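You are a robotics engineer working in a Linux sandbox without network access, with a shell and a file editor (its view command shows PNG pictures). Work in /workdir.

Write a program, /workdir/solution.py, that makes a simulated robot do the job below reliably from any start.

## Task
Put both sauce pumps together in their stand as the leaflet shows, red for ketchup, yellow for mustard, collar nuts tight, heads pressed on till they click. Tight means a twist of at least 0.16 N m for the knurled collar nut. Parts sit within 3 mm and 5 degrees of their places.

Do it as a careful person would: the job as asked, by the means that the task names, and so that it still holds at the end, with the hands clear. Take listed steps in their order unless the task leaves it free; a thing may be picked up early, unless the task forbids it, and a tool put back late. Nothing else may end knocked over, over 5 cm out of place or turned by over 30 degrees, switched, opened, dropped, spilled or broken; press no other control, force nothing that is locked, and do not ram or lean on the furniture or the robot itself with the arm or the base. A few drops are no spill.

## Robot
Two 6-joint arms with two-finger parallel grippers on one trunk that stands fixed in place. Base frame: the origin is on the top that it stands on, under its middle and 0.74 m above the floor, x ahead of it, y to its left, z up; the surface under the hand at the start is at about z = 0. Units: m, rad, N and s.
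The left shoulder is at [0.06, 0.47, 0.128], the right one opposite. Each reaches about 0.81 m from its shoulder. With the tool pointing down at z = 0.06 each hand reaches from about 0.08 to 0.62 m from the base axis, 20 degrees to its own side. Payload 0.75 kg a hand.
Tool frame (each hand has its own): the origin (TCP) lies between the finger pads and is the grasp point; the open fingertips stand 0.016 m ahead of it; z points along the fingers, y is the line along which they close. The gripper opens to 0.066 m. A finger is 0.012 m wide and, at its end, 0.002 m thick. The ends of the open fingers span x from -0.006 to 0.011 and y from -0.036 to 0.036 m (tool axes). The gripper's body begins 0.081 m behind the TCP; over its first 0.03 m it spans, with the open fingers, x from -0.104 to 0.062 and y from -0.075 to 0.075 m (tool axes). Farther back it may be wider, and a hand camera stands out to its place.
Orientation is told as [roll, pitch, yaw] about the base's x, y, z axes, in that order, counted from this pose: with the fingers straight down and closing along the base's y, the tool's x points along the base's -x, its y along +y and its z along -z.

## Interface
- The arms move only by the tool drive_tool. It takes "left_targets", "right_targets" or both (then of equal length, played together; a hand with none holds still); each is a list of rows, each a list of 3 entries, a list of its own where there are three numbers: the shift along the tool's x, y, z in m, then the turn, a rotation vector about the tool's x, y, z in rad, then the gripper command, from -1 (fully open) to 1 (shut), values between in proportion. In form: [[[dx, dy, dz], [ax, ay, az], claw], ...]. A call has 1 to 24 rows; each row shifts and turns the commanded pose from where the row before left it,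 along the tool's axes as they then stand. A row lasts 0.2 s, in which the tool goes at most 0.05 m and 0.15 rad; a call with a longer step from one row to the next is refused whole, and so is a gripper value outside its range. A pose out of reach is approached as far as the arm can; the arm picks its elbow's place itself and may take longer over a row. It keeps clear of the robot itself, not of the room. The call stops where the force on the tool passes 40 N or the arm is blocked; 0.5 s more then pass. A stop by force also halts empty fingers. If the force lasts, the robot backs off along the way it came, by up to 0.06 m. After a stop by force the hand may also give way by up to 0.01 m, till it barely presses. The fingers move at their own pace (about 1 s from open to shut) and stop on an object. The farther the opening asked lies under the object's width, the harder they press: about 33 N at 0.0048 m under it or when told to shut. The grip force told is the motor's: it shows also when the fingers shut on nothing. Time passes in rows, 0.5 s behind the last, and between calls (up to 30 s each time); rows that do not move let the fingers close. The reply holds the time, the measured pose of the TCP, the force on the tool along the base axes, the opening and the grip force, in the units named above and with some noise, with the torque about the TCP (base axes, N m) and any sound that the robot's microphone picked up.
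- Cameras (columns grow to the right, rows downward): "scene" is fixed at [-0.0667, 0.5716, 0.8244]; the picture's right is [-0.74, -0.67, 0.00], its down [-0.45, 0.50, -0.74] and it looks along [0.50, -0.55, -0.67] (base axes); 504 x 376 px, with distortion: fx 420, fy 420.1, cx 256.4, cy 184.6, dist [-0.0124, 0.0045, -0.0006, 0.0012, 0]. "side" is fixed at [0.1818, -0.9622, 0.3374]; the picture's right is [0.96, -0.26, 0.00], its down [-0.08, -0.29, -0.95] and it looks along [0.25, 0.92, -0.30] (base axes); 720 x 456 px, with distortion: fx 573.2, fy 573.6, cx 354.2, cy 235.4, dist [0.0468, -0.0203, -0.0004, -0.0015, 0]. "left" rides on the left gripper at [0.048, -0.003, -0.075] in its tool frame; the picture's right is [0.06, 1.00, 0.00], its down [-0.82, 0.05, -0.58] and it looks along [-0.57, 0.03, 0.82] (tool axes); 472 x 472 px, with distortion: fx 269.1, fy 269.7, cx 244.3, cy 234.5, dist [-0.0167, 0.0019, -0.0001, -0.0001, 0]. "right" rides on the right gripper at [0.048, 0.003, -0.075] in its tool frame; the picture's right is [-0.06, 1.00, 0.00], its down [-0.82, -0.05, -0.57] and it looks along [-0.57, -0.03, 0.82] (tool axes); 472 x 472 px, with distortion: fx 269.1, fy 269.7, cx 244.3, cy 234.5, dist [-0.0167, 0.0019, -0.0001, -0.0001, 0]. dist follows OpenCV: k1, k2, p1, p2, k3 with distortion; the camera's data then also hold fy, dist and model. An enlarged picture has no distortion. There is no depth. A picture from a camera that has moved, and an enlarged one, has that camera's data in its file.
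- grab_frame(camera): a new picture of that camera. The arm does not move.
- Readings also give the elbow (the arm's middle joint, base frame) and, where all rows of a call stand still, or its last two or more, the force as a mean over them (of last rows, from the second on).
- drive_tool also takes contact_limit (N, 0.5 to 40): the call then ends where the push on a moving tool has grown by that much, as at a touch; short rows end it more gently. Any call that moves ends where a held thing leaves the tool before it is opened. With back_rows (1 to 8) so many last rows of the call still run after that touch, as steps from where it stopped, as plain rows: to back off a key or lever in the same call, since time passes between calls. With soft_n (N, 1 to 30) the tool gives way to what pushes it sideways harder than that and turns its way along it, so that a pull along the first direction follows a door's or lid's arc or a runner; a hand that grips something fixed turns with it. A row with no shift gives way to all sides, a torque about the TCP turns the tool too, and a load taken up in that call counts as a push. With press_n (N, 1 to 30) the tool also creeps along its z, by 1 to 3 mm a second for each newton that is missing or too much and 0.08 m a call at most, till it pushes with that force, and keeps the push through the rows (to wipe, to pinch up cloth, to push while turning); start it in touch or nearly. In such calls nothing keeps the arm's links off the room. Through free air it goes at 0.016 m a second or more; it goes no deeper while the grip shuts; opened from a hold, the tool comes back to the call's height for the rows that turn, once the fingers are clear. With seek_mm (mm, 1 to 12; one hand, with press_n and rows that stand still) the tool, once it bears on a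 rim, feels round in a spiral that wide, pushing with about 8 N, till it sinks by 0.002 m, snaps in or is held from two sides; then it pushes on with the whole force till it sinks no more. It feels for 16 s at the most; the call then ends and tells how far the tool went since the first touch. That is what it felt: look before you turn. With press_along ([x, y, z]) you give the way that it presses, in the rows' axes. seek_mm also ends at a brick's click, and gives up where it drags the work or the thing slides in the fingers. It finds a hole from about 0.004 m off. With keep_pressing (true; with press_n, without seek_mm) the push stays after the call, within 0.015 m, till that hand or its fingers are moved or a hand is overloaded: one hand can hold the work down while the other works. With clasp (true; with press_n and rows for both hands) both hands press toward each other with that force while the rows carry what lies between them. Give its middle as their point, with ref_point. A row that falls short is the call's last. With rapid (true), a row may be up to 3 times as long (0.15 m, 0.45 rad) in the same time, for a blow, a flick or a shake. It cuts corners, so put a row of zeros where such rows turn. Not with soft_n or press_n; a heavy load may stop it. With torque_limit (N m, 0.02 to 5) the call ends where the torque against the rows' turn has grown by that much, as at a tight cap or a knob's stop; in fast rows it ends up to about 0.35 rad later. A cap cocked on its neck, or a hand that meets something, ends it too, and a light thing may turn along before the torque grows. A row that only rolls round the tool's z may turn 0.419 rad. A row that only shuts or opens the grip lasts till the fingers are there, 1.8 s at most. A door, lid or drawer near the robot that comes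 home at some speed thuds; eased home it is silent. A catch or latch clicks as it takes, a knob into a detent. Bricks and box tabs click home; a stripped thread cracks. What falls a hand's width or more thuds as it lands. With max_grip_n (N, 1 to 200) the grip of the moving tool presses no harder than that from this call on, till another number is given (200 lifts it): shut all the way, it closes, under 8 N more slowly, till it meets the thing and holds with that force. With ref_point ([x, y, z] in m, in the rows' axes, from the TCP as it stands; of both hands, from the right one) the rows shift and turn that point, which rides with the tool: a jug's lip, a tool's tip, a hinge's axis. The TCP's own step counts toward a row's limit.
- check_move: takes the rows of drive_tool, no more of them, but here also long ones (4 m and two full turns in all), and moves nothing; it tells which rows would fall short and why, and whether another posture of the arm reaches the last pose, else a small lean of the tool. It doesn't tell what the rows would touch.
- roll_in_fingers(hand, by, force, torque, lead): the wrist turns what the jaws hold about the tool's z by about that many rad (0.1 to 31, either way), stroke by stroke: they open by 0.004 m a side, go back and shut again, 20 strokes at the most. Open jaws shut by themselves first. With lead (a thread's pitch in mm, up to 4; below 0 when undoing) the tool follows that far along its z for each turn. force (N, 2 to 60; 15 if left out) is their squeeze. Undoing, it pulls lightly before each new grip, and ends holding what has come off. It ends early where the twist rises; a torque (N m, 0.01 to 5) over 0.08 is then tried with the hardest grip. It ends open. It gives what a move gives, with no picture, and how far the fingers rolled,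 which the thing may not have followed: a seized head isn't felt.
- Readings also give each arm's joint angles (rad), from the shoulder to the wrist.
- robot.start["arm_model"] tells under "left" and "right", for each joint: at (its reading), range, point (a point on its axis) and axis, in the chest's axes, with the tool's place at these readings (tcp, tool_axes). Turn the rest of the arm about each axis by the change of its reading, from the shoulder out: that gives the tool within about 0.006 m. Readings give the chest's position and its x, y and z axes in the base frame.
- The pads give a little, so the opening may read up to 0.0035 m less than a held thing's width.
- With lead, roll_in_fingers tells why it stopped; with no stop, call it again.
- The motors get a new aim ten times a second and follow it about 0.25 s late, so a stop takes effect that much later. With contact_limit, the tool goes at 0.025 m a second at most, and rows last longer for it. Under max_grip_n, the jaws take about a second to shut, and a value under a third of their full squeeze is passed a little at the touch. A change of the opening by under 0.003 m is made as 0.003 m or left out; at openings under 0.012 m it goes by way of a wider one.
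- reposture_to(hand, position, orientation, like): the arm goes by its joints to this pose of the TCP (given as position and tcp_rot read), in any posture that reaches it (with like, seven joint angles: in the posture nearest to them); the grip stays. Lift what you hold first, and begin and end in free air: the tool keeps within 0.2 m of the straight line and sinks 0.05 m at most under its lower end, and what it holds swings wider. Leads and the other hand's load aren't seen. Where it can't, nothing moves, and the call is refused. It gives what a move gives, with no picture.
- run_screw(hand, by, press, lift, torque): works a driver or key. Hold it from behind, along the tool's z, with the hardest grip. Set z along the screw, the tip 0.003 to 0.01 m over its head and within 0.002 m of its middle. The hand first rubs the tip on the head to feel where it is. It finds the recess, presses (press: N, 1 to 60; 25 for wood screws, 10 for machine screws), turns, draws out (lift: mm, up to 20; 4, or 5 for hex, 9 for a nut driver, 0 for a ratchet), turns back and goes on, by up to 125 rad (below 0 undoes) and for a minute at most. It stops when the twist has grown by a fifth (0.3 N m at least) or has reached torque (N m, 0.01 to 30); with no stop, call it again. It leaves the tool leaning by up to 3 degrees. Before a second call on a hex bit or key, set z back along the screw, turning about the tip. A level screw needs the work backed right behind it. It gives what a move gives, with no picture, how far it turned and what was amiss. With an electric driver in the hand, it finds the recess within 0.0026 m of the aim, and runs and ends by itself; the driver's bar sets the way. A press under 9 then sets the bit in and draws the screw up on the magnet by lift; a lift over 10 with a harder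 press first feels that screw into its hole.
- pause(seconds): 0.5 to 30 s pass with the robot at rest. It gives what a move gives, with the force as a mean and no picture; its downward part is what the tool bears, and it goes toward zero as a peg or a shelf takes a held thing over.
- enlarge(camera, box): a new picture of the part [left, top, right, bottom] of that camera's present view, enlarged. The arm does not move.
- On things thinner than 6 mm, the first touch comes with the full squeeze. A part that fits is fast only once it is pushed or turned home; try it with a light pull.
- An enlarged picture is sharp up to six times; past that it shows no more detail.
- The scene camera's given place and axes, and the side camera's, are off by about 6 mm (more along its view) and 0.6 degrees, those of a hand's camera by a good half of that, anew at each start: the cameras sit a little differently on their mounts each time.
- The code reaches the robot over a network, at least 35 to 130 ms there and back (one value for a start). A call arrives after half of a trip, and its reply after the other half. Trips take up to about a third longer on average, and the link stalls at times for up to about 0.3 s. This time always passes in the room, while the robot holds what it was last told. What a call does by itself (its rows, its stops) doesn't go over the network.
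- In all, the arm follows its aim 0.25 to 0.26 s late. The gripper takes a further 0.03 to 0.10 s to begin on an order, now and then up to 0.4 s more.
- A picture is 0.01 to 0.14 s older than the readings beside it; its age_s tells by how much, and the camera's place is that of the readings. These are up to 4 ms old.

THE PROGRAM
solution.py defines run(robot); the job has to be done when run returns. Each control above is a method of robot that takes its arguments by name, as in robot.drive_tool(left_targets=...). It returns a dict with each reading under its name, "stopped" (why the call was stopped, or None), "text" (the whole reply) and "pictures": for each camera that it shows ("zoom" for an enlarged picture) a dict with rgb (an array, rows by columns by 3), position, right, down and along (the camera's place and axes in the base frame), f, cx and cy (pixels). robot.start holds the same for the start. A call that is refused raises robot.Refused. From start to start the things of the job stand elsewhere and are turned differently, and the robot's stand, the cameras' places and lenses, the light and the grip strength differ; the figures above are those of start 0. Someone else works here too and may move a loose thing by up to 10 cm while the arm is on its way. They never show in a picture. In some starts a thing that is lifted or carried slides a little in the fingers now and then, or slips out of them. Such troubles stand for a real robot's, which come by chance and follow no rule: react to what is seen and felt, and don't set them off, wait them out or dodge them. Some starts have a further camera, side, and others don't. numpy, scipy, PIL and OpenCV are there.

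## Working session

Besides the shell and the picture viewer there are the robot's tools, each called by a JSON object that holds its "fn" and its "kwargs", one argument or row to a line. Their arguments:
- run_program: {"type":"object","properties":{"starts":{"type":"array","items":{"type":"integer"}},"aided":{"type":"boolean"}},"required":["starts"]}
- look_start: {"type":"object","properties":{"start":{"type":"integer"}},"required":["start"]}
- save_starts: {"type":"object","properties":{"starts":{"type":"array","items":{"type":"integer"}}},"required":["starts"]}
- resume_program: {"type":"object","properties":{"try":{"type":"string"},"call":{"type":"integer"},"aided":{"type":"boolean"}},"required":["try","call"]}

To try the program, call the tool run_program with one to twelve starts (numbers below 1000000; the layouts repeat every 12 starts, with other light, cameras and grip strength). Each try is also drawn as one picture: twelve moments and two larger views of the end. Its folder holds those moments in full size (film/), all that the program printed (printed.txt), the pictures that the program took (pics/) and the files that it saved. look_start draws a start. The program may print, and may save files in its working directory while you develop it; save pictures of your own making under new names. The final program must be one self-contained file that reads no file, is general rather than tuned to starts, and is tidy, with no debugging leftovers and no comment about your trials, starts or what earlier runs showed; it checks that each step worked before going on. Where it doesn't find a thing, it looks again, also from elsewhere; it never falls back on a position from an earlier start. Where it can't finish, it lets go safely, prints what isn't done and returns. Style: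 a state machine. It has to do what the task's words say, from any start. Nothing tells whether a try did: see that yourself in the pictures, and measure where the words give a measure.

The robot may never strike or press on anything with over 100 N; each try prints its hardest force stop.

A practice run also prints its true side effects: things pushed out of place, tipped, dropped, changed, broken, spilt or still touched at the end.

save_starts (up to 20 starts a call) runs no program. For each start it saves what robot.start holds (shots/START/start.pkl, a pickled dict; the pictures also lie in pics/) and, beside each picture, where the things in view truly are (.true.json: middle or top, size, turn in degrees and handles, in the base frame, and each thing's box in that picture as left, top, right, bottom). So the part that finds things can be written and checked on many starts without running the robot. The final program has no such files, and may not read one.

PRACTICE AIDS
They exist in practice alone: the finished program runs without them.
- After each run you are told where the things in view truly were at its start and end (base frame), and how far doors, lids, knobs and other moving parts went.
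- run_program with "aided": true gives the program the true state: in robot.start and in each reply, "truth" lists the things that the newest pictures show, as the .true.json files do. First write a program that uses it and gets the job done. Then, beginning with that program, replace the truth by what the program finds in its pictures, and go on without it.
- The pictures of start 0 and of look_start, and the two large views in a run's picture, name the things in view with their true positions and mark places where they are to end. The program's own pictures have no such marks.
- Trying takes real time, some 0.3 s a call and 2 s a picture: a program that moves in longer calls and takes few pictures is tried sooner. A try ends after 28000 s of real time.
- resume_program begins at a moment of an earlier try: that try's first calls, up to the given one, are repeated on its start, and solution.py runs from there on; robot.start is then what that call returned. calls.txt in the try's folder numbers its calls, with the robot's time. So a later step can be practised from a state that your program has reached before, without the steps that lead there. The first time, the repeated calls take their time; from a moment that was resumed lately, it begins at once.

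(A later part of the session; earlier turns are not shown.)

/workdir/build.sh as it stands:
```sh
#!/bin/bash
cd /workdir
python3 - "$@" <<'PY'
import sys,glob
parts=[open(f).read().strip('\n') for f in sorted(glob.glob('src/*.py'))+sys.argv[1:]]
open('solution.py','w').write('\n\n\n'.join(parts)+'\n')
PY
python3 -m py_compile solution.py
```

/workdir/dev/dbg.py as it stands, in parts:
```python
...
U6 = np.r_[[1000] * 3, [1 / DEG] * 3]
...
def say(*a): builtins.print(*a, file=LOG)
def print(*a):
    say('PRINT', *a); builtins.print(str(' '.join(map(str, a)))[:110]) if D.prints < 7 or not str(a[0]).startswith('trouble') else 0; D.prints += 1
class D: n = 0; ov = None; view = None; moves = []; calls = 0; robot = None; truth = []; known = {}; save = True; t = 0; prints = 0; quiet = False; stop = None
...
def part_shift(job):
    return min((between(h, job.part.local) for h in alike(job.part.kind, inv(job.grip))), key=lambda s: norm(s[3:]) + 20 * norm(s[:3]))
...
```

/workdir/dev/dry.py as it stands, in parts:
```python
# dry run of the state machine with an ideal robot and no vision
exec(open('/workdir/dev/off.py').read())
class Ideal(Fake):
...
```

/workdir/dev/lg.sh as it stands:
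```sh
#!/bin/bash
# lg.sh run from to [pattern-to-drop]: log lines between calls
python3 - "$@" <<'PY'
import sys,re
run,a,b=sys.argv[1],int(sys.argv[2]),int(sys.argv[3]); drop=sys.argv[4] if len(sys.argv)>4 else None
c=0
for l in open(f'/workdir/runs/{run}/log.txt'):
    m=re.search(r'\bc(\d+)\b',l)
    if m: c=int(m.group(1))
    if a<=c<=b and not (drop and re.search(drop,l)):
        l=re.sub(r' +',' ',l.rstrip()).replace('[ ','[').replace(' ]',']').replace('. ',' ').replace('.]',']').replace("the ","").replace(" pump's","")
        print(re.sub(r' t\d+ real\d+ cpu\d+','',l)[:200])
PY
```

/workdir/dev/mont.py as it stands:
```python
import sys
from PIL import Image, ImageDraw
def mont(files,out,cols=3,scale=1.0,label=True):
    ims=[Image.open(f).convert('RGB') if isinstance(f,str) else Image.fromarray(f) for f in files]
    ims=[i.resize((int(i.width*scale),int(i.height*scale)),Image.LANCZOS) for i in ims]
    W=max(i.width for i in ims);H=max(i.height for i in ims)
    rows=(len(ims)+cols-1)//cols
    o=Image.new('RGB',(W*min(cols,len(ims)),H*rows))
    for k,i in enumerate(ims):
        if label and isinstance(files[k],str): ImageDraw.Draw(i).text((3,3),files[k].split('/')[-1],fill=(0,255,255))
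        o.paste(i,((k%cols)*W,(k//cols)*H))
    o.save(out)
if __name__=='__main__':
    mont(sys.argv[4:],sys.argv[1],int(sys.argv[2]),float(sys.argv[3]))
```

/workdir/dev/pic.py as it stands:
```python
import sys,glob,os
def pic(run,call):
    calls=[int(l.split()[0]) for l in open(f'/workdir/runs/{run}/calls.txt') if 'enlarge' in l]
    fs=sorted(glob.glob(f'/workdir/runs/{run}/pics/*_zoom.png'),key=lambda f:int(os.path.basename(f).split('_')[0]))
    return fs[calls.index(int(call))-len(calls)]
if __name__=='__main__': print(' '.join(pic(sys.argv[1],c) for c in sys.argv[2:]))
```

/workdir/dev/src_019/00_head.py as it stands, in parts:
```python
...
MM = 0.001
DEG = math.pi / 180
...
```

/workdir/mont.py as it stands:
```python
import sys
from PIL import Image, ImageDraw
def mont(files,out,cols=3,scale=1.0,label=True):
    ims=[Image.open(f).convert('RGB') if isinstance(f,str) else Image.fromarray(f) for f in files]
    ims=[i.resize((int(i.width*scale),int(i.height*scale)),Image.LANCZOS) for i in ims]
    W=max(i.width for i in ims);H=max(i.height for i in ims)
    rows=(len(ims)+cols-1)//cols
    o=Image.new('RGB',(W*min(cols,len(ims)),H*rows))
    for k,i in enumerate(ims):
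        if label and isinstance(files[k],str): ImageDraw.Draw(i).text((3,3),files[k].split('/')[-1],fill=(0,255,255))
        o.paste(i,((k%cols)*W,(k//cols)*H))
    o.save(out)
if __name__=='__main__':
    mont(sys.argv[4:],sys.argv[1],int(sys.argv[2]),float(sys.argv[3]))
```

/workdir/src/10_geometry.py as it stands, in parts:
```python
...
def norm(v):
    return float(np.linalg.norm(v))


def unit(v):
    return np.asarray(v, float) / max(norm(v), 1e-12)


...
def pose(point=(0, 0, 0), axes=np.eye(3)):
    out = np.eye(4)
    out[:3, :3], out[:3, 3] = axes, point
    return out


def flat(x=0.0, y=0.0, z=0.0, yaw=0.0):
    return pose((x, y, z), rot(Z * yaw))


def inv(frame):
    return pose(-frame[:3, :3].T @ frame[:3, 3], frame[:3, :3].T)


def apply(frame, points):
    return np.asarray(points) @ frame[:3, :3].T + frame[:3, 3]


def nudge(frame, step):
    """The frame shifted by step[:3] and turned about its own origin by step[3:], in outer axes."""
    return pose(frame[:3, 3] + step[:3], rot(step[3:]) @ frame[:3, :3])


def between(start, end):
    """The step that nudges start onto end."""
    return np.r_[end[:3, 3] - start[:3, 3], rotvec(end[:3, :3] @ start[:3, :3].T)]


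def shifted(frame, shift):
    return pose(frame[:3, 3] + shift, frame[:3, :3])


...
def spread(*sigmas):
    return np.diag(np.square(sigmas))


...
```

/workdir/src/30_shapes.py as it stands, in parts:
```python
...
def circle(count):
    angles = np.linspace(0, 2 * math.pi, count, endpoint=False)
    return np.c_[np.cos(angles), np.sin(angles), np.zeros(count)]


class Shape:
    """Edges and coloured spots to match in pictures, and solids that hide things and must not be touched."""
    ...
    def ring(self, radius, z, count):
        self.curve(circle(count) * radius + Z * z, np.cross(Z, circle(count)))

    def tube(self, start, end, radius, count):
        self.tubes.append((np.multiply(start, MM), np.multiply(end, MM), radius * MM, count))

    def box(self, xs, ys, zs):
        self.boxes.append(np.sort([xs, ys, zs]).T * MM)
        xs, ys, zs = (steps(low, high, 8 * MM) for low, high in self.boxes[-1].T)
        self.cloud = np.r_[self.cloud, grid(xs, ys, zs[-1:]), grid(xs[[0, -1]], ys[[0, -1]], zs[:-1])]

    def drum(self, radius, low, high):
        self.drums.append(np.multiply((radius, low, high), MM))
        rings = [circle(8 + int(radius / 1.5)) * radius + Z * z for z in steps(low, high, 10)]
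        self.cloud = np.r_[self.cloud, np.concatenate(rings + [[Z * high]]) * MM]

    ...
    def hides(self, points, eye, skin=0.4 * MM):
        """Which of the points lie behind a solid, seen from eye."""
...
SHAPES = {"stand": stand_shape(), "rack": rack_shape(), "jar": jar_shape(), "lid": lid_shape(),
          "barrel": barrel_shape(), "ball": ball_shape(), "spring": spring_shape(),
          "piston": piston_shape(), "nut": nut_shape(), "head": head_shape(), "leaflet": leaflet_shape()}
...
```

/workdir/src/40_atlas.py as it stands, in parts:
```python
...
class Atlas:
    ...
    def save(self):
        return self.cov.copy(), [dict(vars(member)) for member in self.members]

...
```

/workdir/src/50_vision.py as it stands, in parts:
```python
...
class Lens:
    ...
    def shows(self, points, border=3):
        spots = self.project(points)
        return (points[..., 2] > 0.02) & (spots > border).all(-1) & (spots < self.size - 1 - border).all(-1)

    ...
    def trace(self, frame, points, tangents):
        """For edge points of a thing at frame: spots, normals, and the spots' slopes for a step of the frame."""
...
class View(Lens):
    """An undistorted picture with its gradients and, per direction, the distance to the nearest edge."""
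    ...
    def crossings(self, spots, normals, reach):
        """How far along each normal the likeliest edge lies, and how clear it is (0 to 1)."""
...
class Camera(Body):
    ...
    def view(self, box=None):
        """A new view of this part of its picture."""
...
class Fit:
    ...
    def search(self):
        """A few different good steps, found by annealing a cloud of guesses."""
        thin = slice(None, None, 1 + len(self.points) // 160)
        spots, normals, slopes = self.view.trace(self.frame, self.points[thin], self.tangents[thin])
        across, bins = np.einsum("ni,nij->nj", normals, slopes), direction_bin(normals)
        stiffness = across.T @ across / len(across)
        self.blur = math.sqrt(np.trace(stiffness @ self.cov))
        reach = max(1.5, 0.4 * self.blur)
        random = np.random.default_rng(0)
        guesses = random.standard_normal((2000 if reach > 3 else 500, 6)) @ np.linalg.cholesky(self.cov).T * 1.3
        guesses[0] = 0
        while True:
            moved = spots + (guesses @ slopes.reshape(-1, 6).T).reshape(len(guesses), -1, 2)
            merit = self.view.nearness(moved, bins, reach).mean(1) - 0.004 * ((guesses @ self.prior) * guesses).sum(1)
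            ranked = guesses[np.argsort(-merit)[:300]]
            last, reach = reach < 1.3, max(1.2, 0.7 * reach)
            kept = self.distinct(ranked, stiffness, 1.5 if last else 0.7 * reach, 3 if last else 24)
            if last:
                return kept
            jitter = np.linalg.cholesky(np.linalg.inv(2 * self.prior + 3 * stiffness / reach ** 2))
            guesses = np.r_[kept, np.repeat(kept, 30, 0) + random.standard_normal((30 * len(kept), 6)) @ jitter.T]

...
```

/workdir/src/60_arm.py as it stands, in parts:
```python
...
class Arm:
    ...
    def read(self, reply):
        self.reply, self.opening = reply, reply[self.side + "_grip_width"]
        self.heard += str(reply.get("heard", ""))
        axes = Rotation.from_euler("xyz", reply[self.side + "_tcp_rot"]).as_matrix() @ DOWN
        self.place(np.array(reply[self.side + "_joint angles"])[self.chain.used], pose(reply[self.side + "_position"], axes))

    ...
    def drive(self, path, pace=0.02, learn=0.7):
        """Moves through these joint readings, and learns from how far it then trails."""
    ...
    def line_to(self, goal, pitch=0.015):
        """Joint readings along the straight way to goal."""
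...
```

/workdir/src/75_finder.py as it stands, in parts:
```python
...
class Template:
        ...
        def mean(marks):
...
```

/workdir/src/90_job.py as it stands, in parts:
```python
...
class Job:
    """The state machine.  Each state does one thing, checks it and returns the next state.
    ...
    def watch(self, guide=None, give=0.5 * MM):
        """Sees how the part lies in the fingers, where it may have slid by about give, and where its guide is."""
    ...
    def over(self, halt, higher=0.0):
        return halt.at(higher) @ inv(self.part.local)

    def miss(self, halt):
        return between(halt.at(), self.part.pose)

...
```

{"fn": "resume_program", "kwargs": {
  "try": "021_start8",
  "call": 801,
  "aided": true
}}

```text
start 8: the program ran to its end; ended at 1662 s after 984 calls; force stops 0; side effects: none; picture: runs/022_start8/film.png
truly, at the start (base frame, m): pump stand middle [0.399, -0.15, 0.021], turned -87.0 degrees; sauce jar middle [0.378, 0.024, 0.04], turned -86.0 degrees; jar lid middle [0.259, 0.036, 0.014], turned -100.0 degrees; pump barrel middle [0.464, 0.16, 0.057], turned -84.0 degrees; valve ball middle [0.478, 0.02, 0.022], turned -84.0 degrees; pump spring middle [0.469, 0.11, 0.033], turned -84.0 degrees; red piston middle [0.473, 0.064, 0.049], turned -84.0 degrees; sauce jar middle [0.365, -0.372, 0.04], turned -88.0 degrees; jar lid middle [0.241, -0.252, 0.014], turned -56.0 degrees; pump barrel middle [0.499, -0.443, 0.057], turned -81.0 degrees; valve ball middle [0.476, -0.305, 0.022], turned -81.0 degrees; pump spring middle [0.49, -0.394, 0.033], turned -81.0 degrees; yellow piston middle [0.483, -0.348, 0.049], turned -81.0 degrees; knurled collar nut middle [0.362, 0.143, 0.013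], turned -91.0 degrees; red pump head middle [0.228, 0.179, 0.012], turned -115.0 degrees; knurled collar nut middle [0.378, -0.509, 0.013], turned -98.0 degrees
truly, at the end (base frame, m): pump stand middle [0.399, -0.15, 0.021], turned -87.0 degrees; sauce jar middle [0.407, -0.092, 0.049], turned -87.0 degrees; jar lid middle [0.408, -0.092, 0.096], turned -87.0 degrees; pump barrel middle [0.408, -0.091, 0.071], turned -146.0 degrees; valve ball middle [0.408, -0.091, 0.029], turned -84.0 degrees; pump spring middle [0.408, -0.091, 0.051], turned -97.0 degrees; red piston middle [0.408, -0.09, 0.123], turned -87.0 degrees; sauce jar middle [0.411, -0.205, 0.049], turned -87.0 degrees; jar lid middle [0.412, -0.205, 0.096], turned -88.0 degrees; pump barrel middle [0.412, -0.205, 0.071], turned 82.0 degrees; valve ball middle [0.412, -0.205, 0.029], turned 171.0 degrees; pump spring middle [0.413, -0.206, 0.051], turned 155.0 degrees; yellow piston middle [0.259, -0.026, 0.044], turned -83.0 degrees; knurled collar nut middle [0.362, 0.143, 0.013], turned -91.0 degrees; red pump head middle [0.228, 0.179, 0.012], turned -115.0 degrees; knurled collar nut middle [0.378, -0.509, 0.013], turned -98.0 degrees
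trouble: the yellow pump's barrel is not where it was
trouble: the yellow pump's barrel is not where it was
trouble: the yellow pump's barrel is not where it was
trouble: the yellow pump's barrel is not where it was
trouble: the yellow pump's barrel is not where it was
trouble: the yellow pump's barrel is not where it was
trouble: the yellow pump's barrel is not where it was
not done: set in yellow piston, set in red nut, tighten red nut, set in yellow nut, tighten yellow nut, set in
```

```bash
cd /workdir; grep -E 'EXP|PRINT' runs/022_start8/log.txt | head -12 | cut -c1-260; tail -1 runs/022_start8/log.txt
```

```text
EXP 15 [('pump bar', -58.0, 0, 71), ('yellow p', -57.0, 0, 173)] 2.3:-0.5 1.2:-0.7 -3.2:2.6 -1.2:0.3 -3.9:2.5 -6.2:2.2 -7.1:-1.2 -9.9:1.5 -10.7:-2.3 [('pump bar', -59.0, 0, 71), ('yellow p', -57.0, 0, 157)]
EXP   up [('pump bar', -59.0, 0, 71), ('yellow p', -57.0, 0, 169)]
EXP 20 [('pump bar', -59.0, 0, 71), ('yellow p', -52.0, 0, 172)] 0.5:2.3 -0.5:0.0 -1.8:2.8 -2.6:2.2 -5.8:1.1 -6.8:1.4 -7.9:1.4 -8.6:2.3 -12.4:2.3 [('pump bar', -58.0, 0, 71), ('yellow p', -52.0, 0, 155)]
EXP   up [('pump bar', -58.0, 0, 71), ('yellow p', -53.0, 0, 171)]
EXP 25 [('pump bar', -58.0, 0, 71), ('yellow p', -47.0, 0, 173)] 5.3:1.9 3.8:3.0 2.1:2.9 -0.9:2.6 -2.4:2.8 -3.9:-1.2 -3.9:1.7 -5.0:2.6 -6.4:5.2 [('pump bar', -58.0, 0, 71), ('yellow p', -47.0, 0, 161)]
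PRINT trouble: the yellow pump's barrel is not where it was
EXP 15 [('pump bar', -104.0, 0, 71), ('yellow p', -47.0, 0, 171)] 2.0:0.8 -1.0:2.9 -1.0:2.5 -3.5:2.9 -5.6:3.0 -6.0:3.2 -8.7:2.8 -8.9:2.9 -12.1:3.1 [('pump bar', -104.0, 0, 71), ('yellow p', -46.0, 0, 155)]
EXP   up [('pump bar', -104.0, 0, 71), ('yellow p', -48.0, 0, 171)]
EXP 20 [('pump bar', -104.0, 0, 71), ('yellow p', -44.0, 0, 171)] -0.8:1.7 -0.8:-0.0 -2.5:-1.0 -4.4:2.5 -5.3:0.6 -7.6:0.1 -8.5:1.7 -11.3:0.3 -12.6:1.8 [('pump bar', -104.0, 0, 71), ('yellow p', -44.0, 0, 155)]
EXP   up [('pump bar', -104.0, 0, 71), ('yellow p', -45.0, 0, 173)]
EXP 25 [('pump bar', -104.0, 0, 71), ('yellow p', -40.0, 0, 170)] 2.1:2.1 0.7:2.3 -0.5:2.2 -3.6:0.8 -5.2:2.5 -6.5:1.1 -9.0:0.4 -9.0:1.2 -10.7:2.5 [('pump bar', -104.0, 0, 71), ('yellow p', -40.0, 0, 157)]
EXP   up [('pump bar', -104.0, 0, 71), ('yellow p', -40.0, 0, 174)]
END c1785 t1662 real2169
```

```bash
cd /workdir
cat > dev/x2.py <<'E'
RESUME = ('021_start8', 801, 'choose')
def yaws(job):
    p = job.part
    return [(t['name'][:8], t['yaw'], t['tilt'], round(t['centre'][2] * 1e3)) for t in D.truth if t['name'].split()[-1] in ('piston', 'barrel') and norm(np.array(t['centre'][:2]) - p.pose[:2, 3]) < .03]
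Job.recover = lambda self: None
def _bo(self):
    arm, part, halt = self.arm, self.part, self.way[-1]
    say('EXP snag', yaws(self))
    trim = np.zeros(3)
    for k in range(12):
        if k: part.local = part.local @ flat(yaw=-4 * DEG)
        m = self.miss(halt); trim = np.clip(trim - m[:3] * (0.6, 0.6, 0), -4 * MM, 4 * MM)
        arm.drive(arm.line_to(shifted(self.over(halt, m[2] - 5 * MM), trim)), pace=0.008, learn=0.0)
        f = arm.reply['right_force'][2]; arm.camera.view()
        say('EXP', k, self.miss(halt)[:3] * 1e3, f, yaws(self))
        if self.miss(halt)[2] < 3 * MM: break
    self.watch(halt.guide, 2 * MM)
    say('EXP', part_shift(self) * U6, self.miss(halt) * U6)
Job.back_off = _bo
Job.verify = lambda self: None
E
./build.sh dev/dbg.py dev/x2.py
```

```text
(no output)
```

{"fn": "resume_program", "kwargs": {
  "try": "021_start8",
  "call": 801,
  "aided": true
}}

```text
start 8: the program ran to its end; ended at 940 s after 73 calls; force stops 0; side effects: sp piston1 is still touched; picture: runs/023_start8/film.png
truly, at the start (base frame, m): pump stand middle [0.399, -0.15, 0.021], turned -87.0 degrees; sauce jar middle [0.378, 0.024, 0.04], turned -86.0 degrees; jar lid middle [0.259, 0.036, 0.014], turned -100.0 degrees; pump barrel middle [0.464, 0.16, 0.057], turned -84.0 degrees; valve ball middle [0.478, 0.02, 0.022], turned -84.0 degrees; pump spring middle [0.469, 0.11, 0.033], turned -84.0 degrees; red piston middle [0.473, 0.064, 0.049], turned -84.0 degrees; sauce jar middle [0.365, -0.372, 0.04], turned -88.0 degrees; jar lid middle [0.241, -0.252, 0.014], turned -56.0 degrees; pump barrel middle [0.499, -0.443, 0.057], turned -81.0 degrees; valve ball middle [0.476, -0.305, 0.022], turned -81.0 degrees; pump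 spring middle [0.49, -0.394, 0.033], turned -81.0 degrees; yellow piston middle [0.483, -0.348, 0.049], turned -81.0 degrees; knurled collar nut middle [0.362, 0.143, 0.013], turned -91.0 degrees; red pump head middle [0.228, 0.179, 0.012], turned -115.0 degrees; knurled collar nut middle [0.378, -0.509, 0.013], turned -98.0 degrees
truly, at the end (base frame, m): pump stand middle [0.399, -0.15, 0.021], turned -87.0 degrees; sauce jar middle [0.407, -0.092, 0.049], turned -87.0 degrees; jar lid middle [0.408, -0.092, 0.096], turned -87.0 degrees; pump barrel middle [0.408, -0.091, 0.071], turned -146.0 degrees; red piston middle [0.408, -0.09, 0.123], turned -87.0 degrees; sauce jar middle [0.412, -0.205, 0.049], turned -87.0 degrees; jar lid middle [0.412, -0.205, 0.095], turned -87.0 degrees; pump barrel middle [0.412, -0.206, 0.071], turned -42.0 degrees; yellow piston middle [0.414, -0.205, 0.136], turned -30.0 degrees; knurled collar nut middle [0.362, 0.143, 0.013], turned -91.0 degrees; red pump head middle [0.228, 0.179, 0.012], turned -115.0 degrees; knurled collar nut middle [0.378, -0.509, 0.013], turned -98.0 degrees; yellow pump head middle [0.223, -0.491, 0.012], turned -114.0 degrees; drying rack middle [0.485, -0.379, 0.01], turned 99.0 degrees; pump leaflet middle [0.663, -0.215, 0.133], turned -83.0 degrees; drying rack middle [0.47, 0.09, 0.01], turned -84.0 degrees
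```

```bash
cd /workdir; grep -E 'EXP|PRINT' runs/023_start8/log.txt | head -20 | cut -c1-200; tail -1 runs/023_start8/log.txt
```

```text
EXP snag [('pump bar', -58.0, 0, 71), ('yellow p', -72.0, 0, 159)]
EXP 0 [ 1.2 -0.1 35. ] 6.3 [('pump bar', -58.0, 0, 71), ('yellow p', -72.0, 0, 159)]
EXP 1 [ 0.8  0.  35. ] 2.4 [('pump bar', -55.0, 0, 71), ('yellow p', -69.0, 0, 159)]
EXP 2 [ 1.   0.5 34.3] 9.9 [('pump bar', -52.0, 0, 71), ('yellow p', -65.0, 0, 158)]
EXP 3 [ 0.5  0.8 32.7] 10.0 [('pump bar', -50.0, 0, 71), ('yellow p', -61.0, 0, 157)]
EXP 4 [ 0.   0.7 31.4] 11.5 [('pump bar', -49.0, 0, 71), ('yellow p', -57.0, 0, 155)]
EXP 5 [-2.7 -0.3 25.9] 2.0 [('pump bar', -49.0, 0, 71), ('yellow p', -52.0, 0, 150)]
EXP 6 [-1.2 -0.2 21.9] 3.5 [('pump bar', -49.0, 0, 71), ('yellow p', -49.0, 0, 146)]
EXP 7 [-0.8 -0.5 17. ] 0.5 [('pump bar', -49.0, 0, 71), ('yellow p', -44.0, 0, 141)]
EXP 8 [ 0.2  0.2 13.9] 6.2 [('pump bar', -48.0, 0, 71), ('yellow p', -41.0, 0, 138)]
EXP 9 [ 0.1  0.4 13.4] 8.5 [('pump bar', -45.0, 0, 71), ('yellow p', -37.0, 0, 138)]
EXP 10 [ 1.1  1.6 13.5] 9.5 [('pump bar', -43.0, 0, 71), ('yellow p', -34.0, 1, 137)]
EXP 11 [ 0.6  1.6 11.4] 11.7 [('pump bar', -42.0, 0, 71), ('yellow p', -30.0, 1, 136)]
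EXP [ 1.5  0.3 -1.  -0.2  2.2 -1.1] [ 1.  -0.3 12.7 -0.8  0.1 -0.2]
END c874 t939 real237
```

```bash
cd /workdir; for s in 6 7 8 9 10 11; do echo "== $s"; grep -E 'STATE (choose|recover)|PRINT' runs/021_start$s/log.txt | awk '/STATE choose/{c=$3} /PRINT/{p=$0} /STATE recover/{print $3, p}' | sed "s/PRINT trouble: //; s/the //g; s/ pump's//g" | awk '{printf "%s; ", $0}' | cut -c1-700; echo; done
```

```text
== 6
c661 red piston is not where it was; c689 red barrel is not where it was; c768 red piston doesn't sit right; c791 red barrel is not where it was; c838 red barrel is not where it was; c885 red barrel is not where it was; c932 red barrel is not where it was; c979 red barrel is not where it was; c1026 red barrel is not where it was; 

== 7
c320 yellow lid catches on its way in; c407 yellow lid catches on its way in; c502 yellow lid catches on its way in; c1019 yellow piston doesn't sit right; c1044 yellow barrel is not where it was; c1091 yellow barrel is not where it was; c1138 yellow barrel is not where it was; c1185 yellow barrel is not where it was; c1232 yellow barrel is not where it was; c1279 yellow barrel is not where it was; c1326 yellow barrel is not where it was; c1373 yellow barrel is not where it was; 

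== 8
c883 yellow piston doesn't sit right; c906 yellow barrel is not where it was; c953 yellow barrel is not where it was; c1000 yellow barrel is not where it was; c1047 yellow barrel is not where it was; c1094 yellow barrel is not where it was; c1141 yellow barrel is not where it was; c1188 yellow barrel is not where it was; c1235 yellow barrel is not where it was; 

== 9
c712 red piston doesn't sit right; c745 red barrel is not where it was; c872 yellow piston doesn't sit right; c894 yellow barrel is not where it was; c941 yellow barrel is not where it was; c988 yellow barrel is not where it was; c1035 yellow barrel is not where it was; c1082 yellow barrel is not where it was; c1129 yellow barrel is not where it was; c1176 yellow barrel is not where it was; c1223 yellow barrel is not where it was; 

== 10
c176 red jar is not where it was; c215 red jar is not where it was; c255 red jar is not where it was; c945 red nut doesn't sit right; c1034 red nut doesn't sit right; c1304 red head is not where it was; c1323 red head is not where it was; c1342 red head is not where it was; c1364 red head is not where it was; c1386 red head is not where it was; c1408 red head is not where it was; c1430 red head is not where it was; c1452 red head is not where it was; c1474 red head is not where it was; 

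== 11
c740 red piston is not where it was; c788 red barrel is not where it was; c863 red piston is not where it was; c900 red barrel is not where it was; c979 red piston is not where it was; c1012 red piston is not where it was; c1062 red barrel is not where it was; c1187 yellow piston is not where it was; c1223 yellow barrel is not where it was; c1295 yellow piston is not where it was; c1326 yellow piston is not where it was; c1341 yellow piston is not where it was; c1356 yellow piston is not where it was; c1371 yellow piston is not where it was; c1386 yellow piston is not where it was; c1418 yellow piston is not where it was; 
```

```bash
cd /workdir && dev/lg.sh 021_start10 1288 1325 | cut -c1-150 | head -50; dev/lg.sh 021_start10 60 180 'drive|fit c' | cut -c1-130 | head -40
```

```text
 fit c1288 ri x3.2 ynut n91 q0.69 b2 s0.4 [0 0 -0.2 -0 0.1 0]
 LOOK c1288 ri stand:- jar:- lid:- nut:0.69
 NOTE c1290 ['fingers rolled: 0.175', 'strokes: 2', 'stopped: twist at wrist rose to torque asked for']
 fit c1293 si x6.0 -stand n47 q0.69 b3 s0.7 [-0.5 0.1 -1 0 0 0]
 fit c1294 le x6.0 -stand n87 q0.69 b1 s1.4 [0.3 -0.2 0.3 -0.1 0.1 -0.1]
 fit c1294 le x6.0 -stand n87 q0.72 b16 s0.6 [-0.4 -0.5 -0.5 -0.1 0.1 -0]
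 fit c1294 le x6.0 -stand n87 q0.72 b16 s0.6 [-0.4 -0.5 -0.5 -0.1 0.1 -0]
 fit c1293 si x6.0 -stand n47 q0.71 b1 s1.5 [-0.7 -0.3 3.9 0.1 0.2 0.1]
 fit c1293 si x6.0 yjar n30 q0.99 b3 s1.3 [-0 -0.2 2.4 -0.1 0.4 0]
 fit c1294 le x6.0 yjar n24 q0.93 b1 s0.7 [-0 0.2 0 0.1 -0.1 0.1]
 fit c1292 ri x2.7 ylid n19 q0.98 b6 s0.7 [0.7 0.1 -0 -0 0.2 -0.2]
 fit c1293 si x6.0 ylid n92 q0.95 b2 s0.9 [-0.1 -0.3 0.1 0.1 -0.1 0]
 fit c1294 le x6.0 ylid n57 q0.78 b1 s1.3 [-0.3 0.4 0.7 0 0 0]
 fit c1292 ri x2.7 ynut n91 q0.73 b11 s0.4 [0.2 0.2 0.2 -0.2 0.2 0.1]
 fit c1293 si x6.0 ynut n74 q0.85 b2 s1.4 [0.3 0.3 -7 -0.2 -0 -0]
 fit c1294 le x6.0 ynut n68 q0.76 b1 s1.0 [0.1 -1 -5.2 0 0 0]
 LOOK c1294 ri+si+le stand:0.69 jar:0.96 lid:0.90 nut:0.78
 c1295 r drive6 [0 0 85.2] miss [-0.1 -0.5 2.5] F [1.2 -0.8 -3.9] w 66.1
 RESULT yellow nut [0 0 19] lean 0.0
 TRUTH knurled collar nut [302 -238 114] yaw -61.0 tilt 0 | mine [300.8 -238.9 101.1] yaw -76.2 lean 0.0 stand [-76.0]
STATE choose c1295
STATE reach c1295 red head right tilt 20 az 52 -> red piston
 c1297 r drive2 [-33.4 348.5 -67.3] miss [-1.7 -1.4 7] F [-4 -13.6 -4.4] w 51.1
 fit c1298 ri x1.0 rhead n83 q0.81 b2 s0.6 [-0.1 -0.6 0.2 -0 -0.1 0]
 LOOK c1298 ri head:0.81
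 fit c1299 ri x5.2 rhead n83 q0.62 b3 s2.0 [0 0.7 -1 0.1 -0.4 0.3]
 fit c1299 ri x5.2 rhead n83 q0.58 b75 s0.9 [0 0.7 -1.1 0.1 -0.5 0.4]
 LOOK c1299 ri head:0.62
 c1300 r drive1 [1.7 1 -93.2] miss [2.2 0.1 1.2] F [0.6 1.2 2.9] w 51.1
 fit c1301 ri x2.7 rhead n97 q0.49 b5 s1.3 [-0.2 -0.8 -0.1 -0 0.1 -0.1]
 fit c1301 ri x2.7 rhead n97 q0.54 b55 s2.3 [-0.3 -1.2 2.2 -0 -1 0.7]
 LOOK c1301 ri head:0.00
 fit c1302 ri x2.7 rhead n97 q0.55 b5 s1.4 [-0.2 -0.8 -0.2 -0.1 0.1 0]
 fit c1303 si x6.0 rhead n67 q0.34 b1 s1.3 [-0.1 0.3 1 0 0 -0.1]
 fit c1304 le x6.0 rhead n105 q0.42 b1 s3.3 [0.5 -0.3 -6.4 -0.1 0 -0]
 fit c1302 ri x2.7 rhead n97 q0.53 b56 s0.8 [-0.2 -0.8 -0.6 -0.2 -2.9 2.1]
 fit c1303 si x6.0 rhead n67 q0.46 b11 s1.4 [1.9 2.6 -6 0 -6.2 -2.6]
 fit c1304 le x6.0 rhead n105 q0.56 b16 s1.9 [0.2 -2.9 2.4 -0.1 5.1 -2.8]
 fit c1303 si x6.0 rhead n67 q0.46 b11 s1.4 [1.9 2.6 -6 0 -6.2 -2.6]
 fit c1304 le x6.0 rhead n105 q0.56 b16 s1.9 [0.2 -2.9 2.4 -0.1 5.1 -2.8]
 fit c1302 ri x2.7 rhead n97 q0.53 b56 s0.8 [-0.2 -0.8 -0.6 -0.2 -2.9 2.1]
 fit c1304 le x6.0 rhead n105 q0.56 b16 s1.9 [0.2 -2.9 2.4 -0.1 5.1 -2.8]
 fit c1302 ri x2.7 rhead n97 q0.53 b56 s0.8 [-0.2 -0.8 -0.6 -0.2 -2.9 2.1]
 fit c1303 si x6.0 rhead n67 q0.46 b11 s1.4 [1.9 2.6 -6 0 -6.2 -2.6]
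 LOOK c1304 ri+si+le head:0.00
PRINT trouble: red head is not where it was
STATE recover c1304 red head
 c1307 r drive2 [0.1 -0 30] miss [0 -0.3 -2] F [0.2 1.4 -4.7] w 51.1
STATE search c1308 red head
 c1310 r drive2 [32.9 -642.5 229] miss [2.9 -1.9 -1.1] F [5.3 -2.9 2.9] w 66.1
 LOOK c60 ri+si+le stand:0.83 jar:0.74
STATE line_up c60 red jar h12 inhand [-1.6 0.2 -2.4 0.5 -0.4 0.1] lean 0.3 miss [0.6 0.5 -0.5] tilt 10
STATE lower c60 red jar
 LOOK c65 ri+si+le stand:0.83 jar:0.76
STATE line_up c65 red jar h3 inhand [-1.7 0.2 -2.4 0.5 -0.5 0.1] lean 0.1 miss [0.4 -0.4 2.2] tilt 10
 LOOK c72 ri+si+le stand:0.82 jar:0.76
 LOOK c78 ri+si+le stand:0.83 jar:0.76
STATE lower c78 red jar
 LOOK c85 ri+si+le stand:0.82 jar:0.72
STATE line_up c85 red jar h-6 inhand [-1.1 0.3 -2 -0.3 -0 -0.2] lean 0.6 miss [0 -0.7 1.8] tilt 10
STATE lower c85 red jar
 LOOK c94 ri+si+le stand:0.80 jar:0.70
STATE let_go c94 red jar h-32 inhand [-1 0.8 -2.3 -0.6 0.1 -0.2] lean 0.3 miss [0 -0 1.4] tilt 10
STATE verify c96 red jar
 LOOK c99 ri+si+le stand:0.84 jar:0.75
 RESULT red jar [-56.5 9.9 9.6] lean 0.3
 TRUTH sauce jar [275 -129 49] yaw -77.0 tilt 0 | mine [273.3 -129.5 8.9] yaw -76.7 lean 0.1 stand [-76.0]
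STATE choose c99
STATE reach c99 yellow jar right tilt 0 az 7 -> stand
 LOOK c102 ri stand:0.92 rack:0.90 head:0.83 lid:- jar:0.88 nut:0.74
 LOOK c103 ri jar:0.77
 LOOK c105 ri jar:0.78
 LOOK c107 ri jar:0.80
 LOOK c109 ri jar:0.76
STATE grasp c109 yellow jar
 LOOK c112 ri jar:0.82
STATE carry c112 yellow jar h-32 inhand [0.8 0.2 0.4 -0.1 0.2 0] lean 0.2 miss [14 -137.6 29.8] tilt 0
 LOOK c114 ri stand:0.87 lid:-
 LOOK c117 ri+si+le stand:0.82 jar:0.77
 LOOK c121 ri+si+le stand:0.79 jar:0.81
STATE line_up c121 yellow jar h12 inhand [0.8 0.1 -0.4 -0 -0 0.1] lean 0.2 miss [0.6 0.5 -0.1] tilt 0
STATE lower c121 yellow jar
 LOOK c126 ri+si+le stand:0.79 jar:0.80
STATE line_up c126 yellow jar h3 inhand [0.8 0.1 -0.5 0 -0 0.1] lean 0.2 miss [0.4 0.1 -1.8] tilt 0
STATE lower c126 yellow jar
 LOOK c133 ri+si+le stand:0.77 jar:0.79
STATE line_up c133 yellow jar h-6 inhand [0.7 0 -0.5 0 0.1 0.2] lean 0.1 miss [0.7 0.6 0.2] tilt 0
STATE lower c133 yellow jar
 LOOK c141 ri+si+le stand:0.76 jar:0.76
STATE let_go c141 yellow jar h-32 inhand [0.6 0.1 -0 -0 -0.3 0.2] lean 0.4 miss [0.4 -0 1.2] tilt 0
```

```bash
cd /workdir && python3 mont.py v/a.png 3 0.75 runs/021_start10/ov/{1299,1301,1303,1304}.jpg $(python3 dev/pic.py 021_start10 1301 1304)
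```

```text
(no output)
```

View /workdir/v/a.png

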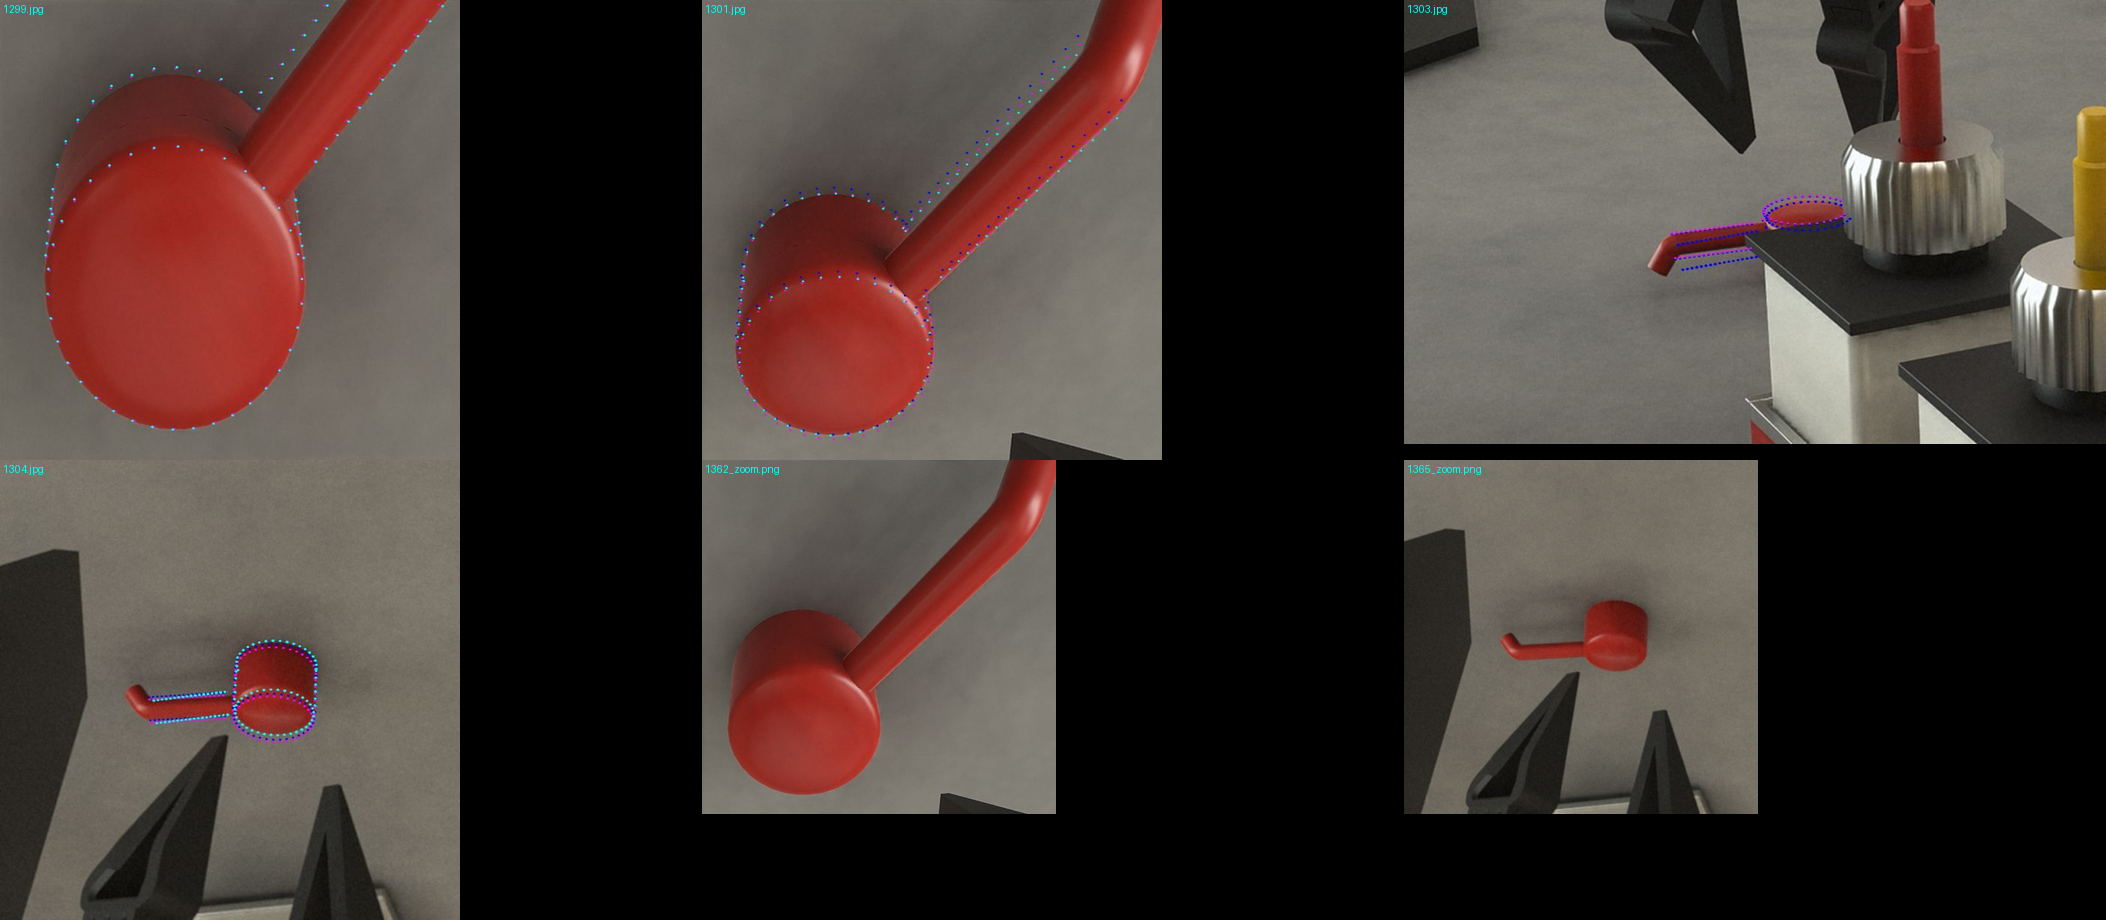

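```bash
cd /workdir && cat > dev/shp.py <<'E'
import sys,pickle,json,glob,os
sys.path.insert(0,'/workdir/dev')
exec('\n'.join(open(f).read() for f in sorted(glob.glob('/workdir/src/[0-5]*.py'))))
from PIL import Image
from scipy.spatial import cKDTree
import functools
@functools.lru_cache(None)
def index(run):
    calls=[int(l.split()[0]) for l in open(f'/workdir/runs/{run}/calls.txt') if 'enlarge' in l]
    fs=sorted(glob.glob(f'/workdir/runs/{run}/pics/*_zoom.png'),key=lambda f:int(os.path.basename(f).split('_')[0]))
    return dict(zip(calls[::-1],fs[::-1]))
def load(run,call):
    f=index(run)[call]; j=json.load(open(f[:-3]+'json')); j['rgb']=np.array(Image.open(f).convert('RGB')); v=View(j,None); v.distance=v.colours=None; return v
def sample(kind,runs,n,minq=0.45,minres=2.0):
    c=[]
    for run in runs:
        last={}
        for f in pickle.load(open(f'/workdir/runs/{run}/fits.pkl','rb')):
            if f[1]==kind and f[3]>minq and len(f[4])>40: last[f[0]]=f
        for f in last.values():
            j=json.load(open(index(run)[f[0]][:-3]+'json')); res=j['f']/f[2][2,3]/1000
            if res>minres: c.append((run,f,res))
    eye=np.array([np.r_[unit(inv(f[2])[:3,3])[2]*3,math.log(res),f[6]*1.,hash(run)%7*.1] for run,f,res in c])
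    pick=[0]; d=np.linalg.norm(eye-eye[0],axis=1)
    while len(pick)<min(n,len(c)): i=int(d.argmax()); pick.append(i); d=np.minimum(d,np.linalg.norm(eye-eye[i],axis=1))
    return [dict(view=load(c[i][0],c[i][1][0]),frame=c[i][1][2],f0=c[i][1][2],tree=cKDTree(c[i][1][4]),name=(c[i][0],c[i][1][0]),res=c[i][2]) for i in pick]
def build(elements,p):
    out=[]
    for e in elements:
        s=Shape(); eval('s.'+e,globals(),dict(p,s=s)); out.append(s)
    return out
def edges(shapes,eye):
    r=[s.edges(eye) for s in shapes]
    return np.concatenate([a for a,b in r]),np.concatenate([b for a,b in r]),np.concatenate([[i]*len(a) for i,(a,b) in enumerate(r)]).astype(int)
def adjust(kind,data,elements,p,solid=None,sig=1.0,reaches=(1.2,0.9,0.7,0.5,0.4,0.4),show=None):
    solid=solid or SHAPES[kind]; keys=list(p); p0=np.array([p[k] for k in keys],float); x=p0.copy()
    for reach_mm in reaches:
        base=build(elements,dict(zip(keys,x))); alts=[build(elements,dict(zip(keys,x+0.1*np.eye(len(x))[i]))) for i in range(len(x))]
        H=np.eye(len(x))/sig**2; g=(p0-x)/sig**2; sup=[[] for e in elements]; keep=[]; Q=[]
        for d in data:
            v=d['view']; eye=inv(d['frame'])[:3,3]; P,T,L=edges(base,eye)
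            m=(d['tree'].query(P)[0]<3.5*MM)&~solid.hides(P,eye)&v.shows(apply(d['frame'],P))
            if m.sum()<15: continue
            spots,nor,sl=v.trace(d['frame'],P[m],T[m]); A=np.einsum('ni,nij->nj',nor,sl)
            B=np.stack([(A[:,:3]*((edges(a,eye)[0]-P)[m]@d['frame'][:3,:3].T)).sum(1)/0.1 for a in alts],1)
            reach=int(np.clip(round(reach_mm*d['res']),2,14)); off,clear=v.crossings(spots,nor,reach)
            w=clear/(1+(off/(0.35*reach))**2)/(0.6**2+(0.1*d['res'])**2)/3
            prior=np.linalg.inv(spread(2*MM,2*MM,0.01*d['f0'][2,3]+1*MM,1*DEG,1*DEG,1*DEG)); r0=between(d['frame'],d['f0'])
            Haa=A.T@(A*w[:,None])+prior; Hab=A.T@(B*w[:,None]); ga=A.T@(w*off)+prior@r0; Hi=np.linalg.inv(Haa)
            H+=B.T@(B*w[:,None])-Hab.T@Hi@Hab; g+=B.T@(w*off)-Hab.T@Hi@ga; keep.append((d,Hi,Hab,ga))
            q=np.minimum(2*clear,1)*np.exp(-.5*(off/1.2)**2); Q.append(q.mean()); d['pts']=spots; d['q']=q
            for i in range(len(elements)): sup[i]+=list(q[L[m]==i])
        dx=np.linalg.solve(H,g); x+=dx
        for d,Hi,Hab,ga in keep: d['frame']=nudge(d['frame'],Hi@(ga-Hab@dx))
    print(kind,len(keep),'q %.2f min %.2f'%(np.mean(Q),np.min(Q)),'depth change %.2f%%'%np.mean([100*(d['frame'][2,3]/d['f0'][2,3]-1) for d in data]),' '.join('%s=%.2f(%.2f)'%(k,a,s) for k,a,s in zip(keys,x,np.sqrt(np.diag(np.linalg.inv(H))))))
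    print('  support',' | '.join('%s %.2f/%d'%(e[:22],np.mean(s) if s else 0,len(s)) for e,s in zip(elements,sup)))
    if show:
        ims=[]
        for d,*_ in keep[:show]:
            lo=d['pts'].min(0)-25; hi=d['pts'].max(0)+25; k=440/max(hi-lo); M=np.array([[k,0,-k*lo[0]],[0,k,-k*lo[1]]])
            im=cv2.warpAffine(d['view'].rgb,M,(440,440),flags=cv2.INTER_CUBIC)
            for u,q in zip(d['pts'],d['q']): cv2.circle(im,tuple(int(t) for t in (u-lo)*k*8),9,(0,255,255) if q>.5 else (255,0,255),-1,cv2.LINE_AA,3)
            ims.append(im)
        ims+=[ims[0]*0]*(-len(ims)%4); Image.fromarray(np.vstack([np.hstack(ims[i:i+4]) for i in range(0,len(ims),4)])).save('/workdir/v/a.png')
    return dict(zip(keys,x))
R21=['021_start%d'%s for s in range(6,12)]
E
cat > /tmp/s1.py <<'E'
exec(open('/workdir/dev/shp.py').read())
d=sample('head',R21,50,0.4,0.9)
s=Shape(); s.drum(15.0,0,23); s.box((-2.5,2.5),(-59,-16),(15,19.5))
adjust('head',d,['ring(rt,zt,36)','ring(rb,0,36)','tube((0,0,3),(0,0,20),16,6)','tube((0,-19,zs),(0,-49,zs2),rs,18)'],dict(rt=15.3,zt=23.3,rb=15.2,zs=17.2,zs2=17.2,rs=3.8),solid=s,show=8,reaches=(1.5,1.2,1,0.8,0.6,0.5,0.4,0.4))
E
time python3 /tmp/s1.py
```

```text
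head 50 q 0.82 min 0.49 depth change 0.03% rt=15.59(0.03) zt=21.04(0.09) rb=16.06(0.03) zs=16.16(0.11) zs2=14.62(0.22) rs=3.93(0.01)
  support ring(rt,zt,36) 0.75/1251 | ring(rb,0,36) 0.87/927 | tube((0,0,3),(0,0,20), 0.86/525 | tube((0,-19,zs),(0,-49 0.84/1429
real	0m8.299s
user	0m6.811s
sys	0m0.799s
```

View /workdir/v/a.png

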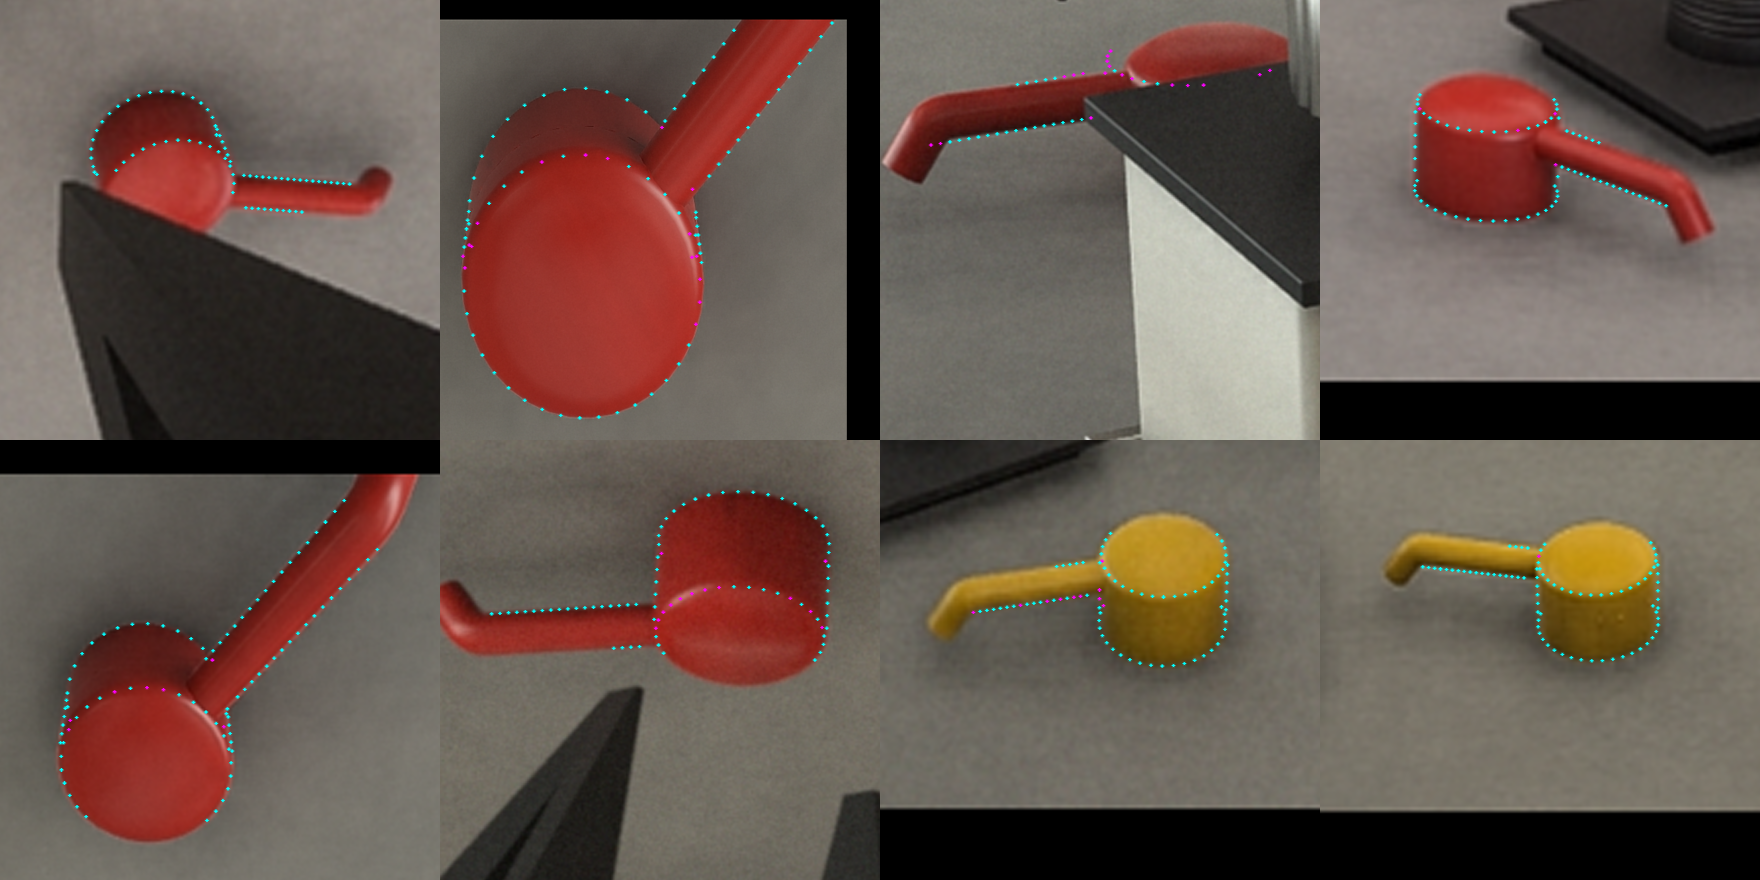

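```bash
cd /workdir && cat > /tmp/s2.py <<'E'
exec(open('/workdir/dev/shp.py').read())
d=sample('piston',R21,70,0.5,2.5)
s=Shape(); s.drum(10.2,2.5,15); s.drum(5.8,15,74); s.drum(4.5,74,87)
adjust('piston',d,['tube((0,0,20),(0,0,72),rr,24)','tube((0,0,77),(0,0,85),rt,5)','ring(r88,88,16)','ring(rh,zh,32)','ring(rh,zl,32)','ring(rb,0,24)','tube((0,0,4),(0,0,13),rh,6)','ring(rr,zs,16)'],dict(rr=5.8,rt=4.7,r88=3.8,rh=10.4,zh=15,zl=2.5,rb=9,zs=74),solid=s,show=12,reaches=(1.5,1.2,1,0.8,0.6,0.5,0.4,0.4))
E
time python3 /tmp/s2.py
```

```text
piston 70 q 0.79 min 0.41 depth change 0.23% rr=5.87(0.01) rt=4.70(0.01) r88=3.72(0.01) rh=10.32(0.02) zh=13.87(0.06) zl=1.25(0.06) rb=9.77(0.05) zs=75.04(0.06)
  support tube((0,0,20),(0,0,72) 0.88/2631 | tube((0,0,77),(0,0,85) 0.83/487 | ring(r88,88,16) 0.77/807 | ring(rh,zh,32) 0.78/1107 | ring(rh,zl,32) 0.62/618 | ring(rb,0,24) 0.52/427 | tube((0,0,4),(0,0,13), 0.79/476 | ring(rr,zs,16) 0.72/262
real	0m11.933s
user	0m10.985s
sys	0m0.764s
```

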